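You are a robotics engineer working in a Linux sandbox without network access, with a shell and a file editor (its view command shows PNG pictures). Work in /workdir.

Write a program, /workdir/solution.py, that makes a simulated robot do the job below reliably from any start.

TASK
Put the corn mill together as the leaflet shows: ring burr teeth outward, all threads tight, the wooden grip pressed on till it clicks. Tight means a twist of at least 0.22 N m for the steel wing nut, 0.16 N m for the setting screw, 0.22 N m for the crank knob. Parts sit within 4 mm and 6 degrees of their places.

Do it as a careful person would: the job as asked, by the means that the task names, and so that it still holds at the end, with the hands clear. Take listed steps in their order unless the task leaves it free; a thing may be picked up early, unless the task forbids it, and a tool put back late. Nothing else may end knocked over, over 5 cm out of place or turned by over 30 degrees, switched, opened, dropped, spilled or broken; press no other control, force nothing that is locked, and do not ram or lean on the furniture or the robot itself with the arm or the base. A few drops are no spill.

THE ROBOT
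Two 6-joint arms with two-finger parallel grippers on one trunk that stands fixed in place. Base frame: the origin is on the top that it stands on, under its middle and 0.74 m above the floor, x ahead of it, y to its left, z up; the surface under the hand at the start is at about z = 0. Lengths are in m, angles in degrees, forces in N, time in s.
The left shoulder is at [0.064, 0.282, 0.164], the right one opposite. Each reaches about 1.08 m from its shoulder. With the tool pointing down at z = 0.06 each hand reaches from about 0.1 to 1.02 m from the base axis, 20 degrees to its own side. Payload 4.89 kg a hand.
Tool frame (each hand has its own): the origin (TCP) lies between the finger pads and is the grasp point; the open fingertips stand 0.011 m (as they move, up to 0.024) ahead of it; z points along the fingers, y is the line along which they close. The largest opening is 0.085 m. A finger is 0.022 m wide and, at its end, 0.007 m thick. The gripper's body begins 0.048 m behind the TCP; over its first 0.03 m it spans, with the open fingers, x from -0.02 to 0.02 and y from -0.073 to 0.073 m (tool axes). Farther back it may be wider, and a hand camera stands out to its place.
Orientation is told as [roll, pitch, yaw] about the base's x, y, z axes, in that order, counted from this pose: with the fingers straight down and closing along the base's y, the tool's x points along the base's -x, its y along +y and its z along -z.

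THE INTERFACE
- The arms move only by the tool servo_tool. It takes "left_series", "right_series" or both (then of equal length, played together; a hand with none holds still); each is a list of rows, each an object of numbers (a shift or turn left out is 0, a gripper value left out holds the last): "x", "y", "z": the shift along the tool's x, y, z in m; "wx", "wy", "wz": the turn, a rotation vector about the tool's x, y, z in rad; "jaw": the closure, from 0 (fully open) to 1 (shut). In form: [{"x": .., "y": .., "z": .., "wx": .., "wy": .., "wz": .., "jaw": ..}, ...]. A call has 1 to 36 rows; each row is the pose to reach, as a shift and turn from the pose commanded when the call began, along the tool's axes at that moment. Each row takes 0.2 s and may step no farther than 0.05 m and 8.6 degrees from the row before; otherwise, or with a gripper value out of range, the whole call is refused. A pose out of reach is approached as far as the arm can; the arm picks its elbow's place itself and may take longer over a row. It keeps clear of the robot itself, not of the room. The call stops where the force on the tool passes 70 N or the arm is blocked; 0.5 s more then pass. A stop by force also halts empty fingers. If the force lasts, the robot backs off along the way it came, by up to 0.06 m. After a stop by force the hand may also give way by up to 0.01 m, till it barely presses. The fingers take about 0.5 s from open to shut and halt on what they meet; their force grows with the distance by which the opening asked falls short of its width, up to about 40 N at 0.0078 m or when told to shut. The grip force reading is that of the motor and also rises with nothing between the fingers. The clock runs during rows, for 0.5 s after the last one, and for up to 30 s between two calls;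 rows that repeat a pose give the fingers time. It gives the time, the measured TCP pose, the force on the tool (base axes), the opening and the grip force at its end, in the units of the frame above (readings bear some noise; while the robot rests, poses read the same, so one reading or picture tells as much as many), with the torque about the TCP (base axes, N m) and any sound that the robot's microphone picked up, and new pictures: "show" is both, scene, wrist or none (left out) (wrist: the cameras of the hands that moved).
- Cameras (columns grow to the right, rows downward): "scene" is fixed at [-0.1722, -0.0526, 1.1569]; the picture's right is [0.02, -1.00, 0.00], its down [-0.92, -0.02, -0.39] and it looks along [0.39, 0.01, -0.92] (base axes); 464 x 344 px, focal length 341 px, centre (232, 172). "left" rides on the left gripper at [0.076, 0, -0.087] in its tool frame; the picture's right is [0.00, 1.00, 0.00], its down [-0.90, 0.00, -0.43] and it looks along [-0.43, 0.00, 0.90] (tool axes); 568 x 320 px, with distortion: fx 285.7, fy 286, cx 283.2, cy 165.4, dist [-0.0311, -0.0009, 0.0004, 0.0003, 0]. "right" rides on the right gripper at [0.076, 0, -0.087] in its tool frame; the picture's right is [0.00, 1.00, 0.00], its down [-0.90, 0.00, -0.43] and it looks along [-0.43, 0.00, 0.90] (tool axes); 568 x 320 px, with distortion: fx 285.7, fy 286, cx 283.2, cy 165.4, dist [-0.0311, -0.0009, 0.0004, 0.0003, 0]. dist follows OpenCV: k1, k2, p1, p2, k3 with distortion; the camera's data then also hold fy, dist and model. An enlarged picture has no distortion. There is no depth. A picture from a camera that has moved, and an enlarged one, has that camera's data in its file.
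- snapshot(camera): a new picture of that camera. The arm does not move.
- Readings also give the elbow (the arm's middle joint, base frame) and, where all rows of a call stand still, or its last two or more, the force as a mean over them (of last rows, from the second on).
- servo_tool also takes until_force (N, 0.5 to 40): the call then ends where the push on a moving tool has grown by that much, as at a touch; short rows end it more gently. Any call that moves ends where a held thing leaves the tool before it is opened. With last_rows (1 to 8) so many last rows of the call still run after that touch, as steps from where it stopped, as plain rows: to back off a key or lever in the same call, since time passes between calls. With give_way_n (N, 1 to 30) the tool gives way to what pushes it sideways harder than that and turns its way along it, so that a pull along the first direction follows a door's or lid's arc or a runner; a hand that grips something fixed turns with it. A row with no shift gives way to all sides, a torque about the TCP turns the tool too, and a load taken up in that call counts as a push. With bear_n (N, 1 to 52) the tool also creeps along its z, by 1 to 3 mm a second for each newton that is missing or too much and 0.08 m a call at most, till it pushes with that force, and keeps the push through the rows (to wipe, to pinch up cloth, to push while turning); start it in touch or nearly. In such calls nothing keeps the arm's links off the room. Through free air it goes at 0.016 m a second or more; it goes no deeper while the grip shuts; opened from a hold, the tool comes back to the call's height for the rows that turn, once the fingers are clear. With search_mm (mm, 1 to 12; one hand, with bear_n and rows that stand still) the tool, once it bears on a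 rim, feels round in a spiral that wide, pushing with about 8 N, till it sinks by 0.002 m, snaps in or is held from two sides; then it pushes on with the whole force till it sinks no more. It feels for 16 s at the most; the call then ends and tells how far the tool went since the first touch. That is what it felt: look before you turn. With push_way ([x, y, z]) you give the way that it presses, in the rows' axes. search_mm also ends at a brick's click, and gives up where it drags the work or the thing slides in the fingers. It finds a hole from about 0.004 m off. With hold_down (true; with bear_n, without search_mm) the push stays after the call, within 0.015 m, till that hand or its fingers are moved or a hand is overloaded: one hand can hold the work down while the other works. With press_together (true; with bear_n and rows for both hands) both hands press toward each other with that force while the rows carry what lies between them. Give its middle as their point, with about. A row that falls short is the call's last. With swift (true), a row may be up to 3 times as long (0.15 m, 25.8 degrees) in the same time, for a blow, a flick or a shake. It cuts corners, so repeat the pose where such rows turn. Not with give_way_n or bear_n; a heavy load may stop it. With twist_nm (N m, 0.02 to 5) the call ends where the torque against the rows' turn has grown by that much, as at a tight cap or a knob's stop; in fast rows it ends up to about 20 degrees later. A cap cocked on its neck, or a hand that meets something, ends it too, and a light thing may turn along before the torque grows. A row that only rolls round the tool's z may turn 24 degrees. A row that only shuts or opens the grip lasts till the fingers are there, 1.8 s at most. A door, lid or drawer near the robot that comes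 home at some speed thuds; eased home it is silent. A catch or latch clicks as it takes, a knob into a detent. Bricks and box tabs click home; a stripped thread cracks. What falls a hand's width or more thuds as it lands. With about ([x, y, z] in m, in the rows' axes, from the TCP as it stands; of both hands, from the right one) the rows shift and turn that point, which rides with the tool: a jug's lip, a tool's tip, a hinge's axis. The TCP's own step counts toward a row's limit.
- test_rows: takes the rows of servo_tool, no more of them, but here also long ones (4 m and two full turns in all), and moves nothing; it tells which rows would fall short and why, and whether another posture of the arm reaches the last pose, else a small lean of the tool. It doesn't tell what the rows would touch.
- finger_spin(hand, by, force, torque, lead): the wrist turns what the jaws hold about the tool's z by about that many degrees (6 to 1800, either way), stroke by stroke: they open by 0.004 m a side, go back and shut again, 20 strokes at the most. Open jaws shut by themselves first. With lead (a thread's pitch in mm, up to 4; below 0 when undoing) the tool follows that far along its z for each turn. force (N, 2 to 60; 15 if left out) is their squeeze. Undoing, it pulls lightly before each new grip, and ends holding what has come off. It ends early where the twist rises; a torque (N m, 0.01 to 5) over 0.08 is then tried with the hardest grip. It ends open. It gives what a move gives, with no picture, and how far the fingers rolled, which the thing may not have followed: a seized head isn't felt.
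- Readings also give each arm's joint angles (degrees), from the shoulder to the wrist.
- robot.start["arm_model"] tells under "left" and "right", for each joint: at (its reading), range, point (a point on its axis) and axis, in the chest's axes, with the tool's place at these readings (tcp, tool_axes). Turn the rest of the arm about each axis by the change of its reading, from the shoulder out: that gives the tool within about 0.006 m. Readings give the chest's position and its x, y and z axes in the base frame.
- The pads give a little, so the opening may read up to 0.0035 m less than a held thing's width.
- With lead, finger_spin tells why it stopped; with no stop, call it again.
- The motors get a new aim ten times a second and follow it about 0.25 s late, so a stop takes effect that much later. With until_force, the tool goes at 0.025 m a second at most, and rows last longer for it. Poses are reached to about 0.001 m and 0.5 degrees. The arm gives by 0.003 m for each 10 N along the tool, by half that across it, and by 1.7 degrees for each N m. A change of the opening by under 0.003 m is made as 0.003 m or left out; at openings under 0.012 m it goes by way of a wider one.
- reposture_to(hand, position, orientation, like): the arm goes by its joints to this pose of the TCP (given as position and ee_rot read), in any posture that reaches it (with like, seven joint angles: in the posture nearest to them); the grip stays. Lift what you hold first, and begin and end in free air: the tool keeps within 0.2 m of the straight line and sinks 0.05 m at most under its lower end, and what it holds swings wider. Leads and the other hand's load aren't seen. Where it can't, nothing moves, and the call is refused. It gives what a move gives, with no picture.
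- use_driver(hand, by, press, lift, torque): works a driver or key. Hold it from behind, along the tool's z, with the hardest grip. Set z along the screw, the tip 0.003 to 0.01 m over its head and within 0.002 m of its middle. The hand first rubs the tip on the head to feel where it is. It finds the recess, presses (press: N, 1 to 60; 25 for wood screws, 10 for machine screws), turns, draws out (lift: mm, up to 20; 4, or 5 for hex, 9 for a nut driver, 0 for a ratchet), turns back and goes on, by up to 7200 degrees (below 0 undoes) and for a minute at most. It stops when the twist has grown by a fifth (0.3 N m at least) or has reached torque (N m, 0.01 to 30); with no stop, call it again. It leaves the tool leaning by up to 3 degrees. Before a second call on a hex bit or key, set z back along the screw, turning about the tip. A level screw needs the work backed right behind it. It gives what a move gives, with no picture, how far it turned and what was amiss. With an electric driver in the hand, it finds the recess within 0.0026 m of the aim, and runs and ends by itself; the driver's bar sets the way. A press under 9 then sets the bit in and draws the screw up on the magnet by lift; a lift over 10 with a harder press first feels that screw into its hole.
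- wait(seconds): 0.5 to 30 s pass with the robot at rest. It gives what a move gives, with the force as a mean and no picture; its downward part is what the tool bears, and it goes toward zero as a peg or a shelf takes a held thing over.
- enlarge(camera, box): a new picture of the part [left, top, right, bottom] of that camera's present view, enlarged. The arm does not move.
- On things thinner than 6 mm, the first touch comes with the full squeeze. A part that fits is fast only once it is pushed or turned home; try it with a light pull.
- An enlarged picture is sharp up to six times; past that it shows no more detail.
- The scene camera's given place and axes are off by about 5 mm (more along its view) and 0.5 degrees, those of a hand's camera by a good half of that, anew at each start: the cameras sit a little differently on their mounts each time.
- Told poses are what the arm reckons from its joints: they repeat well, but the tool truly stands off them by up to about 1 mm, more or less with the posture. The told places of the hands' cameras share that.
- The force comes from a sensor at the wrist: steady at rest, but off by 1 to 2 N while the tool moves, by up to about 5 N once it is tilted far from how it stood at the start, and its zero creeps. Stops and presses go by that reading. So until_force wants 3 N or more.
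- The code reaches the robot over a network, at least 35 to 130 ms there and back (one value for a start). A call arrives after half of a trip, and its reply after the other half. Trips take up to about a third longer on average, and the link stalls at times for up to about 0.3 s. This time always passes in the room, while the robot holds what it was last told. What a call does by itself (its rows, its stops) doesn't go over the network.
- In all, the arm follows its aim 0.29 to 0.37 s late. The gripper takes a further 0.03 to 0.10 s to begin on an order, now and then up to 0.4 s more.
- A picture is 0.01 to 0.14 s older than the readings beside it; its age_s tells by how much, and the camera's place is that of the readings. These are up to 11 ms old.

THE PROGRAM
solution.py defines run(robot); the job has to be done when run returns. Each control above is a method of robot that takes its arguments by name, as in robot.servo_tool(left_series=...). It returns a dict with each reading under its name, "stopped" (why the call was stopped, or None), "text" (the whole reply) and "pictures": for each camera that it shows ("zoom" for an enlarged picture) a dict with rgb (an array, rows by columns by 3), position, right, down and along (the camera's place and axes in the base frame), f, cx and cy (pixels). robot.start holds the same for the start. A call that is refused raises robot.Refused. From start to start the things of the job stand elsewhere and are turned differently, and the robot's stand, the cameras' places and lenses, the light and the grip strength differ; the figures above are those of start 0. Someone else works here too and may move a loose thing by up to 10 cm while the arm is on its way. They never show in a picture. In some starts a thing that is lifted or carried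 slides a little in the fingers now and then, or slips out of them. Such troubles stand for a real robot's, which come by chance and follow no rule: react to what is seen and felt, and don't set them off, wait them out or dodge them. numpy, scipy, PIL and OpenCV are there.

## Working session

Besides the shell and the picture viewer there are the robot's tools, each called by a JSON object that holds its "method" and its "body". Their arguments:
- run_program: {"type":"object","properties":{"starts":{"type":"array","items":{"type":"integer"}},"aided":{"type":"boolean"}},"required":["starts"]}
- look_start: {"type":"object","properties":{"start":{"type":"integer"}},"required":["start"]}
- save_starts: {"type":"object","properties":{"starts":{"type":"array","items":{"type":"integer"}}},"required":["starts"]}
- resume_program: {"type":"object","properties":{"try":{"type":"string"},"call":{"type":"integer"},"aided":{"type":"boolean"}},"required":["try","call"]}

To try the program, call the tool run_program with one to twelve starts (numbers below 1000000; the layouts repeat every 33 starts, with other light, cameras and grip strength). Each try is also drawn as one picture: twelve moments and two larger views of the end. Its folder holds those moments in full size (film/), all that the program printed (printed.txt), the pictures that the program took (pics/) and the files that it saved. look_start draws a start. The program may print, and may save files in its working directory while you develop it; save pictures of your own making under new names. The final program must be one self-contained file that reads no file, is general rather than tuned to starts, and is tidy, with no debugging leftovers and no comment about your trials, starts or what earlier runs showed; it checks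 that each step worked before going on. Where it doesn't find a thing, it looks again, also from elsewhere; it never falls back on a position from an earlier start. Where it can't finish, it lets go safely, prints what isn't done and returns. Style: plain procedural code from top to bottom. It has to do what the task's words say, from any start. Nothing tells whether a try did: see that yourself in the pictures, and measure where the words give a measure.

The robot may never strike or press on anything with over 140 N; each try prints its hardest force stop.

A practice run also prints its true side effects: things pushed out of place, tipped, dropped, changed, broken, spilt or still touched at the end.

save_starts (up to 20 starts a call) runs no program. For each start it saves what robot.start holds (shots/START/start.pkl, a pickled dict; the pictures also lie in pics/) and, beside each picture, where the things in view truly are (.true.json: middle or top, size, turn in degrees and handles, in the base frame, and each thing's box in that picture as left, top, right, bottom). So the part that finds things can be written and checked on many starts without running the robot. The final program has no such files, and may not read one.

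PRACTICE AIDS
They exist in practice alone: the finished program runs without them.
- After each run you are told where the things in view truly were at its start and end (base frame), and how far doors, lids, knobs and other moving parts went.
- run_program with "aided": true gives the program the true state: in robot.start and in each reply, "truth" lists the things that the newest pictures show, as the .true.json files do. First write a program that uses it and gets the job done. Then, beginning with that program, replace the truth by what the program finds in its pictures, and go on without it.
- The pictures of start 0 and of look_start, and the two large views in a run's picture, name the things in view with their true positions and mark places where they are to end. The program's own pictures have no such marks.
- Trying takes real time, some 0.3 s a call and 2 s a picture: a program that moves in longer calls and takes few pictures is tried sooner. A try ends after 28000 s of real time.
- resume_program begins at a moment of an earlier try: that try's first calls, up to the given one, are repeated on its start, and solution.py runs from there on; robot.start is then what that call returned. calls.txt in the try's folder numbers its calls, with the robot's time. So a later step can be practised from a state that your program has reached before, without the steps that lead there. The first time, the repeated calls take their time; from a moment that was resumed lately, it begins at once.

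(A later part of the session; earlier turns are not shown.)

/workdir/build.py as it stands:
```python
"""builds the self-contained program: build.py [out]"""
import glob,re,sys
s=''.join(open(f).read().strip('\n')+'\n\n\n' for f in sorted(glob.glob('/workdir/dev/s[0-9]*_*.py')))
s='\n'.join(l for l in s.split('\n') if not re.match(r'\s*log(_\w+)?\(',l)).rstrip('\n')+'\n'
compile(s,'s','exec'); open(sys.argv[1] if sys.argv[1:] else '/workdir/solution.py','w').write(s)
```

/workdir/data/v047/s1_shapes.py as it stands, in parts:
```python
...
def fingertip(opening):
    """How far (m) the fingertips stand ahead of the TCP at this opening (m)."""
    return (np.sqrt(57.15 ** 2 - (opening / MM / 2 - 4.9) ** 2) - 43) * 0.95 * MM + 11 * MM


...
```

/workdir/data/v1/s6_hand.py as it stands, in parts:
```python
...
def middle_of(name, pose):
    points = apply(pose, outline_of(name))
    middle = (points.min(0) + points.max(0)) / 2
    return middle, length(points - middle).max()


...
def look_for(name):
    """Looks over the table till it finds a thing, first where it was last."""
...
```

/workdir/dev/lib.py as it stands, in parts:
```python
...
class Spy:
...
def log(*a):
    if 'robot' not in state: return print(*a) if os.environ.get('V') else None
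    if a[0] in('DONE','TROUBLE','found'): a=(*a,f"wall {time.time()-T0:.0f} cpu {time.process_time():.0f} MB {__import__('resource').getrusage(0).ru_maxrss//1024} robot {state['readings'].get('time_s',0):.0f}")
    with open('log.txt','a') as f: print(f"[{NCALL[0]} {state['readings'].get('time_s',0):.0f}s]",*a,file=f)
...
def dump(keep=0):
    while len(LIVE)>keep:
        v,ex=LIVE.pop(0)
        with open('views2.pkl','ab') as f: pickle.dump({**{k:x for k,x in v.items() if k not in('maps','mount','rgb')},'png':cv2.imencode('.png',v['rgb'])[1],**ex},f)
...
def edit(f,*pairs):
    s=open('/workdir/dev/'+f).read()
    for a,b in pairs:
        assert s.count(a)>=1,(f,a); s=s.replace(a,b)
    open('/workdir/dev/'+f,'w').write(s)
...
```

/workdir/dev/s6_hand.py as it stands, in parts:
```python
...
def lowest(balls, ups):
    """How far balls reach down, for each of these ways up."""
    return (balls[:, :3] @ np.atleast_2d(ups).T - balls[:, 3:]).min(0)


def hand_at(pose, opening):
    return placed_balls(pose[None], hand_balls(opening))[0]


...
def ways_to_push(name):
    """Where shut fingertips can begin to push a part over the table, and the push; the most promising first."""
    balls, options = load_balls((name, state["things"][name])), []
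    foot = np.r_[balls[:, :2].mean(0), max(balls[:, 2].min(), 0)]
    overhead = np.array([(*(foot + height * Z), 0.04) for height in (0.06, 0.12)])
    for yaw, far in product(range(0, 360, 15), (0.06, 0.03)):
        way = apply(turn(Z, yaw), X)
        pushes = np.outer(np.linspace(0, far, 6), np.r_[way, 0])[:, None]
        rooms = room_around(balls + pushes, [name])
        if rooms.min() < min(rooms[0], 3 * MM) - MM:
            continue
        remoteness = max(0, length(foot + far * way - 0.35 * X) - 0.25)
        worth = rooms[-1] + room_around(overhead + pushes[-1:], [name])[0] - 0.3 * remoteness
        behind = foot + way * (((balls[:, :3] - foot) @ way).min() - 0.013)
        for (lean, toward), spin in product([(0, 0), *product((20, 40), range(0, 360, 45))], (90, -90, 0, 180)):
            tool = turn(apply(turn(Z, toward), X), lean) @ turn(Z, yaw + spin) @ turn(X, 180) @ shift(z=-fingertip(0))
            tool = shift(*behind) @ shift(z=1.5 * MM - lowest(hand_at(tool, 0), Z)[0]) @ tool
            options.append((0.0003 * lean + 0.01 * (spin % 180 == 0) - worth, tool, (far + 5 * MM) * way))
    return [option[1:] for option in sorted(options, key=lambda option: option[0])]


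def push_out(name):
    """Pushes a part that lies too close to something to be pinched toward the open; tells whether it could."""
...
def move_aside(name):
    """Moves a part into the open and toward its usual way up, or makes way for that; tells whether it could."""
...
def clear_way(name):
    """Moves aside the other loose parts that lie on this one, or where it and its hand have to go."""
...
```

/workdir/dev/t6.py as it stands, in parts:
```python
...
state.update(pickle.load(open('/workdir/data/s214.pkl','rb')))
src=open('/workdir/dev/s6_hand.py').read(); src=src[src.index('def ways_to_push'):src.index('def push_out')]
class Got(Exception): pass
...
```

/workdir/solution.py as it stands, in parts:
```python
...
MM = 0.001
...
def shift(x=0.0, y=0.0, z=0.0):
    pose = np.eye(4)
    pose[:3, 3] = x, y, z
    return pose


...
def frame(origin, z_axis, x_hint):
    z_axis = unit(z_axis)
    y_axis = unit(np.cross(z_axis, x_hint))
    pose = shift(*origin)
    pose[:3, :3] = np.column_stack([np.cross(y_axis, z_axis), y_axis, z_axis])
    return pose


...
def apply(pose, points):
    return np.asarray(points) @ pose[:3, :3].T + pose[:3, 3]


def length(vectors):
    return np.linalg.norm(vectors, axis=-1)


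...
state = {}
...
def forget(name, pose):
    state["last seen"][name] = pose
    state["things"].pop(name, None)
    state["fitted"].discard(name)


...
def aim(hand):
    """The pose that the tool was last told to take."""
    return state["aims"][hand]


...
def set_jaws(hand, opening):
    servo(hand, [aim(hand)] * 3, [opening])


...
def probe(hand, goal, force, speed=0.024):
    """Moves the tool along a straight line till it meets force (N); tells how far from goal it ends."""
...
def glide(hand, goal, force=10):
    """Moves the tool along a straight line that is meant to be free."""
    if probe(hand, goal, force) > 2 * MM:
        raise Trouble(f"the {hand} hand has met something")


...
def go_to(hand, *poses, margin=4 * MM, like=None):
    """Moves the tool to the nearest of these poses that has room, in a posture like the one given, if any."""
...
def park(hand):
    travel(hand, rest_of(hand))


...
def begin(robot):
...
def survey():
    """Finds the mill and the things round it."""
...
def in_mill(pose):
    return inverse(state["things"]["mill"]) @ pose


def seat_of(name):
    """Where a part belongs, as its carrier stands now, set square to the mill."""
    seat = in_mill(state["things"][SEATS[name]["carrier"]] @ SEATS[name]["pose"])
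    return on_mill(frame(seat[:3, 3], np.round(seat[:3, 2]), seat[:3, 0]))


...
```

```bash
cd /workdir/dev; python - <<'E'
from ed import edit, swap
edit('s6_hand.py',
('''    overhead = np.array([(*(foot + height * Z), 0.04) for height in (0.06, 0.12)])
''','''    overhead = np.array([(*(foot + height * Z), 0.04) for height in (0.06, 0.12)])
    leans = [(0, 0), *product((20, 40, 55, 66), range(0, 360, 45))]
'''),
('product([(0, 0), *product((20, 40), range(0, 360, 45))], (90, -90, 0, 180))','product(leans, (90, -90, 0, 180))'),
('''            tool = shift(*behind) @ shift(z=1.5 * MM - lowest(hand_at(tool, 0), Z)[0]) @ tool
            options.append((0.0003 * lean + 0.01 * (spin % 180 == 0) - worth, tool, (far + 5 * MM) * way))
''','''            tip_height = 1.5 * MM - lowest(hand_at(tool, 0), Z)[0]
            if tip_height < 14 * MM:
                options.append((0.0003 * lean + 0.01 * (spin % 180 == 0) - worth,
                                shift(*behind + tip_height * Z) @ tool, (far + 5 * MM) * way))
'''))
E
cat > ex_push.py <<'E'
"""dev: lay a part by the base plate, reckon with a built burr end, and let move_aside get it out"""
from lib import *
import lib,traceback
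def run(robot):
    try:
        begin(Spy(robot)); survey(); M=state['things']['mill']
        for name,spot in (('knob',(-15,32)),('nut 1',(-25,27))):
            lib.clear_way('ring'); keep=lib.free_places
            lib.free_places=lambda n,p:[np.r_[apply(M,np.array([0,spot[0],115])*MM)[:2],0]]
            wt=lib.way_to_take; lib.way_to_take=lambda n,h,*a: wt(n,h,*a) if h=='right' else None
            lib.move_aside(name); lib.free_places=keep; lib.way_to_take=wt
            P=state['things'].pop(name); set_jaws('right',0); way=-M[:3,2]
            tool=frame(middle_of(name,P)[0]*[1,1,0]-.032*way+.010*Z,way-.9*Z,Z)@shift(z=-fingertip(0))
            state['things'][name]=P; go_to('right',tool@shift(z=-.05)); glide('right',tool); d=(115-spot[1]+9)*MM
            probe('right',shift(*d*way)@tool,5); glide('right',aim('right')@shift(z=-.15)); forget(name,shift(*d*way)@P); park('right')
            real={n:state['things'].get(n) for n in('ring','auger','hub','yoke','screw')}
            look_for(name)
            for n in real:
                if real[n] is not None: state['things'][n+' 9']=real[n]
                state['things'][n]=seat_of(n); state['fitted'].add(n)
            log('STAGED',name,in_mill(state['things'][name])[:3,3])
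            log('RESULT',lib.push_out(name),in_mill(state['things'][name])[:3,3])
            for _ in range(3):
                log('RESULT',lib.move_aside(name),in_mill(state['things'][name])[:3,3])
                if length(in_mill(state['things'][name])[1:3,3])>.16: break
            for n in real:
                state['fitted'].discard(n); state['things'].pop(n)
                if real[n] is not None: state['things'][n]=state['things'].pop(n+' 9')
    except Exception: log('CRASH',traceback.format_exc())
    finally: dump()
E
grep -n -A3 "def kind_of" s1_shapes.py; cd ..; printf "import sys; sys.path.insert(0,'/workdir/dev')\nfrom ex_push import run\n" > solution.py
```

```text
72:def kind_of(name):
73-    return name.split()[0]
74-
75-
```

{"method": "run_program", "body": {"starts": [9,14,19,20], "aided": true}}

```text
start 9: the program ran to its end; ended at 291 s after 106 calls; force stops 0; side effects: corn nut is still touched; picture: runs/049_start9/film.png
truly, at the start (base frame, m): ring burr middle [0.222, -0.081, 0.005], turned 151.0 degrees; mill auger middle [0.482, -0.198, 0.02], turned 9.0 degrees; hub burr middle [0.244, -0.31, 0.015], turned 165.0 degrees; mill yoke middle [0.39, -0.25, 0.01], turned 35.0 degrees; corn mill crank middle [0.134, 0.202, 0.03], turned -4.0 degrees; corn hopper middle [0.422, 0.276, 0.045], turned 131.0 degrees; steel wing nut middle [0.433, 0.143, 0.009], turned 30.0 degrees; steel wing nut middle [0.159, 0.01, 0.009], turned -45.0 degrees; setting screw middle [0.383, -0.425, 0.008], turned 58.0 degrees; crank knob middle [0.484, 0.031, 0.01], turned -32.0 degrees; crank grip middle [0.29, 0.391, 0.015], turned 152.0 degrees; leaflet middle [0.669, -0.234, 0.133], turned -91.0 degrees; screw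 block middle [0.437, -0.393, 0.018], turned -69.0 degrees
truly, at the end (base frame, m): ring burr middle [0.222, -0.081, 0.005], turned 151.0 degrees; mill auger middle [0.482, -0.198, 0.02], turned 9.0 degrees; mill yoke middle [0.39, -0.25, 0.01], turned 35.0 degrees; corn mill crank middle [0.134, 0.202, 0.03], turned -4.0 degrees; corn hopper middle [0.422, 0.276, 0.045], turned 131.0 degrees; steel wing nut middle [0.432, 0.143, 0.059], turned 30.0 degrees; steel wing nut middle [0.159, 0.01, 0.009], turned -45.0 degrees; crank knob middle [0.507, 0.08, 0.01], turned 23.0 degrees; crank grip middle [0.29, 0.391, 0.015], turned 152.0 degrees; leaflet middle [0.669, -0.234, 0.133], turned -91.0 degrees

start 14: the program ran to its end; ended at 191 s after 82 calls; force stops 0; side effects: corn knob is still touched; picture: runs/049_start14/film.png
truly, at the start (base frame, m): ring burr middle [0.132, -0.111, 0.005], turned -143.0 degrees; mill auger middle [0.419, -0.159, 0.02], turned 19.0 degrees; hub burr middle [0.145, -0.254, 0.015], turned -4.0 degrees; mill yoke middle [0.305, -0.109, 0.01], turned -6.0 degrees; corn mill crank middle [0.137, 0.072, 0.03], turned 87.0 degrees; corn hopper middle [0.512, 0.288, 0.045], turned -141.0 degrees; steel wing nut middle [0.453, 0.17, 0.009], turned -112.0 degrees; setting screw middle [0.39, -0.319, 0.009], turned -62.0 degrees; crank knob middle [0.418, 0.005, 0.01], turned -20.0 degrees; crank grip middle [0.314, 0.497, 0.015], turned -16.0 degrees; leaflet middle [0.616, -0.134, 0.133], turned -93.0 degrees
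truly, at the end (base frame, m): ring burr middle [0.132, -0.111, 0.005], turned -143.0 degrees; mill auger middle [0.419, -0.159, 0.02], turned 19.0 degrees; hub burr middle [0.145, -0.254, 0.015], turned -4.0 degrees; mill yoke middle [0.305, -0.109, 0.01], turned -6.0 degrees; corn mill crank middle [0.137, 0.072, 0.03], turned 87.0 degrees; corn hopper middle [0.512, 0.288, 0.045], turned -141.0 degrees; steel wing nut middle [0.453, 0.17, 0.009], turned -112.0 degrees; steel wing nut middle [0.201, -0.14, 0.009], turned 90.0 degrees; crank knob middle [0.223, -0.064, 0.06], turned -29.0 degrees; crank grip middle [0.314, 0.497, 0.015], turned -16.0 degrees; leaflet middle [0.616, -0.134, 0.133], turned -93.0 degrees

start 19: the program ran to its end; ended at 169 s after 65 calls; force stops 0; side effects: none; picture: runs/049_start19/film.png
truly, at the start (base frame, m): ring burr middle [0.146, -0.066, 0.005], turned -138.0 degrees; mill auger middle [0.493, -0.239, 0.02], turned 10.0 degrees; hub burr middle [0.294, -0.324, 0.015], turned 2.0 degrees; mill yoke middle [0.361, -0.173, 0.01], turned 172.0 degrees; corn mill crank middle [0.535, 0.091, 0.03], turned 11.0 degrees; corn hopper middle [0.236, 0.235, 0.045], turned -169.0 degrees; steel wing nut middle [0.222, 0.091, 0.009], turned 128.0 degrees; steel wing nut middle [0.152, -0.236, 0.009], turned -105.0 degrees; setting screw middle [0.406, -0.349, 0.032], turned -10.0 degrees; crank knob middle [0.466, -0.019, 0.01], turned -3.0 degrees; crank grip middle [0.24, 0.416, 0.015], turned 146.0 degrees; leaflet middle [0.667, -0.268, 0.133], turned -83.0 degrees; screw block middle [0.407, -0.314, 0.018], turned -108.0 degrees
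truly, at the end (base frame, m): ring burr middle [0.146, -0.066, 0.005], turned -138.0 degrees; mill auger middle [0.493, -0.239, 0.02], turned 10.0 degrees; hub burr middle [0.294, -0.324, 0.015], turned 2.0 degrees; mill yoke middle [0.38, -0.46, 0.01], turned -90.0 degrees; corn mill crank middle [0.535, 0.091, 0.03], turned 11.0 degrees; corn hopper middle [0.268, 0.203, 0.04], turned -105.0 degrees; steel wing nut middle [0.222, 0.091, 0.009], turned 128.0 degrees; setting screw middle [0.406, -0.349, 0.032], turned -10.0 degrees; crank knob middle [0.466, -0.019, 0.01], turned -3.0 degrees; crank grip middle [0.24, 0.416, 0.015], turned 146.0 degrees

start 20: the program ran to its end; ended at 292 s after 129 calls; force stops 0; side effects: none; picture: runs/049_start20/film.png
truly, at the start (base frame, m): ring burr middle [0.194, 0.09, 0.005], turned 141.0 degrees; mill auger middle [0.409, -0.244, 0.02], turned 0.0 degrees; hub burr middle [0.148, -0.123, 0.015], turned 135.0 degrees; mill yoke middle [0.268, -0.113, 0.01], turned 173.0 degrees; corn mill crank middle [0.124, 0.271, 0.03], turned 37.0 degrees; corn hopper middle [0.511, 0.212, 0.045], turned 109.0 degrees; steel wing nut middle [0.472, -0.027, 0.009], turned -126.0 degrees; steel wing nut middle [0.364, -0.107, 0.009], turned 104.0 degrees; setting screw middle [0.494, -0.212, 0.009], turned 166.0 degrees; crank knob middle [0.503, -0.091, 0.01], turned 39.0 degrees; crank grip middle [0.377, 0.205, 0.015], turned 80.0 degrees
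truly, at the end (base frame, m): ring burr middle [0.194, 0.09, 0.005], turned 141.0 degrees; mill auger middle [0.409, -0.244, 0.02], turned 0.0 degrees; hub burr middle [0.148, -0.123, 0.015], turned 135.0 degrees; mill yoke middle [0.282, -0.2, 0.01], turned -90.0 degrees; corn mill crank middle [0.124, 0.271, 0.03], turned 37.0 degrees; corn hopper middle [0.511, 0.212, 0.045], turned 109.0 degrees; steel wing nut middle [0.472, -0.027, 0.009], turned -126.0 degrees; steel wing nut middle [0.478, -0.356, 0.007], turned -114.0 degrees; setting screw middle [0.494, -0.212, 0.009], turned 166.0 degrees; crank knob middle [0.503, -0.091, 0.01], turned 39.0 degrees; crank grip middle [0.377, 0.205, 0.015], turned 80.0 degrees; screw block middle [0.343, -0.384, 0.018], turned -96.0 degrees; leaflet middle [0.682, -0.204, 0.133], turned -88.0 degrees
```

```bash
cd /workdir; python build.py; for d in runs/049_start*; do echo "== $d"; grep -E "TROUBLE|CRASH|Error|force [2-9][0-9]|passed its|push out|blocked|leant|STAGED|RESULT" $d/log.txt | sed 's/ wall.*//' | cut -c1-150 | head -16; done
```

```text
== runs/049_start14
[82 191s] CRASH Traceback (most recent call last):
== runs/049_start19
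[65 169s] CRASH Traceback (most recent call last):
== runs/049_start20
[129 292s] CRASH Traceback (most recent call last):
== runs/049_start9
[74 189s] STAGED knob [-0.1357 -0.0132  0.0371]
[74 189s] RESULT False [-0.1357 -0.0132  0.0371]
[93 268s] RESULT True [-0.1353 -0.1726 -0.0774]
[106 291s] CRASH Traceback (most recent call last):
```

```bash
cd /workdir && diff data/sol_047.py solution.py; awk 'length>120' solution.py | head; wc -l solution.py; ls runs | tail -30
```

```text
1553a1554
>     leans = [(0, 0), *product((20, 40, 55, 66), range(0, 360, 45))]
1563c1564
<         for (lean, toward), spin in product([(0, 0), *product((20, 40), range(0, 360, 45))], (90, -90, 0, 180)):
---
>         for (lean, toward), spin in product(leans, (90, -90, 0, 180)):
1565,1566c1566,1569
<             tool = shift(*behind) @ shift(z=1.5 * MM - lowest(hand_at(tool, 0), Z)[0]) @ tool
<             options.append((0.0003 * lean + 0.01 * (spin % 180 == 0) - worth, tool, (far + 5 * MM) * way))
---
>             tip_height = 1.5 * MM - lowest(hand_at(tool, 0), Z)[0]
>             if tip_height < 14 * MM:
>                 options.append((0.0003 * lean + 0.01 * (spin % 180 == 0) - worth,
>                                 shift(*behind + tip_height * Z) @ tool, (far + 5 * MM) * way))
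2273 solution.py
045_start59
046_start11
047_start198
047_start199
047_start200
047_start201
047_start202
047_start203
047_start204
047_start205
047_start206
047_start207
047_start208
047_start209
048_start210
048_start211
048_start212
048_start213
048_start214
048_start215
048_start216
048_start217
048_start218
048_start219
048_start220
049_start14
049_start19
049_start20
049_start9
mock
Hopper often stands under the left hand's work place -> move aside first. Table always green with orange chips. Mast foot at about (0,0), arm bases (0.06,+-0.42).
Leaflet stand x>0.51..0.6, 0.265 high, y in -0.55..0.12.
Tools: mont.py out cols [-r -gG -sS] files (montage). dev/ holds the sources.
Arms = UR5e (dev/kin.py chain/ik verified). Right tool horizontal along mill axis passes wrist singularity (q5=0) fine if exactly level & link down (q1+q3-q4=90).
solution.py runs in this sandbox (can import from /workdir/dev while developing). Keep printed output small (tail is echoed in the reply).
A row that falls short (self-collision/reach) gives NO 'stopped'; commanded pose = where it got. Resync aim from readings. Poses reached with ~0.4mm/0.15deg noise per move. Elbow >157 deg is limited.
```

```bash
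cd /workdir && for d in runs/049_*; do echo == $d; tail -15 $d/log.txt 2>/dev/null | cut -c1-200; done; cat dev/ex_push.py
```

```text
== runs/049_start14
[68 164s] set down knob [ 0.2204 -0.0627  0.0003] 0.0003 [ 0.1 -0.2 -0.3]
[70 169s] aside knob right up [0. 0. 1.] to [0. 0. 1.] 177
[73 174s] close knob (-0.37 -0.07 -0.01 | -0.14 -0.03 0.80) 0.66 [ 45.5  -2.5   0.  134.5 132.   89.9  15.3]
[80 186s] closed knob right 0.0351 0.0352 (0.52 0.55 -0.14 | -0.17 -0.23 0.05) [-0.1 -0.3  0.1] tool [ 0.  0. -1.]
[82 191s] CRASH Traceback (most recent call last):
  File "/workdir/dev/ex_push.py", line 11, in run
    lib.move_aside(name); lib.free_places=keep; lib.way_to_take=wt
    ~~~~~~~~~~~~~~^^^^^^
  File "/workdir/dev/s6_hand.py", line 352, in move_aside
    put_aside(hand, way["up"])
    ~~~~~~~~~^^^^^^^^^^^^^^^^^
  File "/workdir/dev/s6_hand.py", line 266, in put_aside
    raise Trouble(f"there is no room for the {name}")
lib.Trouble: there is no room for the knob

== runs/049_start19
    glide(hand, shift(*0.01 * Z + 0.025 * by_shoulder * unit(outward)) @ goal @ shift(z=-0.04), 20)
    ~~~~~^^^^^^^^^^^^^^^^^^^^^^^^^^^^^^^^^^^^^^^^^^^^^^^^^^^^^^^^^^^^^^^^^^^^^^^^^^^^^^^^^^^^^^^^^^
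  File "/workdir/dev/s3_arm.py", line 381, in glide
    if probe(hand, goal, force) > 2 * MM:
       ~~~~~^^^^^^^^^^^^^^^^^^^
  File "/workdir/dev/s3_arm.py", line 370, in probe
    reply = follow(hand, [blend(aim(hand), goal, share) for share in shares], until_force=force)
  File "/workdir/dev/s3_arm.py", line 354, in follow
    reply = servo(hand, batch + [pose], **options)
  File "/workdir/dev/s3_arm.py", line 307, in servo
    reply = call("servo_tool", **{hand + "_series": rows}, **options)
  File "/workdir/dev/s3_arm.py", line 292, in call
    raise Trouble(f"the {load[0]} has slipped out of the fingers")
lib.Trouble: the hopper has slipped out of the fingers

== runs/049_start20
    travel(hand, above)
    ~~~~~~^^^^^^^^^^^^^
  File "/workdir/dev/s3_arm.py", line 421, in travel
    reply = swing(hand, angles[-1]) if abs(angles[:, 5].mean()) < 6 else sweep(hand, angles)
                                                                         ~~~~~^^^^^^^^^^^^^^
  File "/workdir/dev/s3_arm.py", line 404, in sweep
    return follow(hand, list(arm_frames(hand, steps)[0]))
  File "/workdir/dev/s3_arm.py", line 354, in follow
    reply = servo(hand, batch + [pose], **options)
  File "/workdir/dev/s3_arm.py", line 307, in servo
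    reply = call("servo_tool", **{hand + "_series": rows}, **options)
  File "/workdir/dev/s3_arm.py", line 292, in call
    raise Trouble(f"the {load[0]} has slipped out of the fingers")
lib.Trouble: the nut 1 has slipped out of the fingers

== runs/049_start9
[93 268s] RESULT True [-0.1353 -0.1726 -0.0774]
[93 268s] aside nut 1 right up [-0.  0.  1.] to [0. 0. 1.] 194
[97 275s] close nut 1 (-0.26 -1.36 0.04 | 0.22 -0.04 0.39) 0.6 [ 45.1  31.7   0.   88.7 120.4  90.1  88.4]
[104 287s] closed nut 1 right 0.0328 0.034 (0.10 0.09 0.31 | 0.04 -0.08 0.24) [-0.2 -0.2  0.6] tool [-0.  0. -1.]
[106 291s] CRASH Traceback (most recent call last):
  File "/workdir/dev/ex_push.py", line 11, in run
    lib.move_aside(name); lib.free_places=keep; lib.way_to_take=wt
    ~~~~~~~~~~~~~~^^^^^^
  File "/workdir/dev/s6_hand.py", line 352, in move_aside
    put_aside(hand, way["up"])
    ~~~~~~~~~^^^^^^^^^^^^^^^^^
  File "/workdir/dev/s6_hand.py", line 266, in put_aside
    raise Trouble(f"there is no room for the {name}")
lib.Trouble: there is no room for the nut 1

"""dev: lay a part by the base plate, reckon with a built burr end, and let move_aside get it out"""
from lib import *
import lib,traceback
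def run(robot):
    try:
        begin(Spy(robot)); survey(); M=state['things']['mill']
        for name,spot in (('knob',(-15,32)),('nut 1',(-25,27))):
            lib.clear_way('ring'); keep=lib.free_places
            lib.free_places=lambda n,p:[np.r_[apply(M,np.array([0,spot[0],115])*MM)[:2],0]]
            wt=lib.way_to_take; lib.way_to_take=lambda n,h,*a: wt(n,h,*a) if h=='right' else None
            lib.move_aside(name); lib.free_places=keep; lib.way_to_take=wt
            P=state['things'].pop(name); set_jaws('right',0); way=-M[:3,2]
            tool=frame(middle_of(name,P)[0]*[1,1,0]-.032*way+.010*Z,way-.9*Z,Z)@shift(z=-fingertip(0))
            state['things'][name]=P; go_to('right',tool@shift(z=-.05)); glide('right',tool); d=(115-spot[1]+9)*MM
            probe('right',shift(*d*way)@tool,5); glide('right',aim('right')@shift(z=-.15)); forget(name,shift(*d*way)@P); park('right')
            real={n:state['things'].get(n) for n in('ring','auger','hub','yoke','screw')}
            look_for(name)
            for n in real:
                if real[n] is not None: state['things'][n+' 9']=real[n]
                state['things'][n]=seat_of(n); state['fitted'].add(n)
            log('STAGED',name,in_mill(state['things'][name])[:3,3])
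            log('RESULT',lib.push_out(name),in_mill(state['things'][name])[:3,3])
            for _ in range(3):
                log('RESULT',lib.move_aside(name),in_mill(state['things'][name])[:3,3])
                if length(in_mill(state['things'][name])[1:3,3])>.16: break
            for n in real:
                state['fitted'].discard(n); state['things'].pop(n)
                if real[n] is not None: state['things'][n]=state['things'].pop(n+' 9')
    except Exception: log('CRASH',traceback.format_exc())
    finally: dump()
```

```bash
cd /workdir && cp solution.py data/sol_flat.py && cp data/sol_047.py solution.py && cd dev && python verify.py 048; ls -la /workdir/m0.png /workdir/m1.png
```

```text
-rw-r--r-- 1 agent agent 2859626 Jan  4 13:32 /workdir/m0.png
-rw-r--r-- 1 agent agent 2006663 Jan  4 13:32 /workdir/m1.png
```

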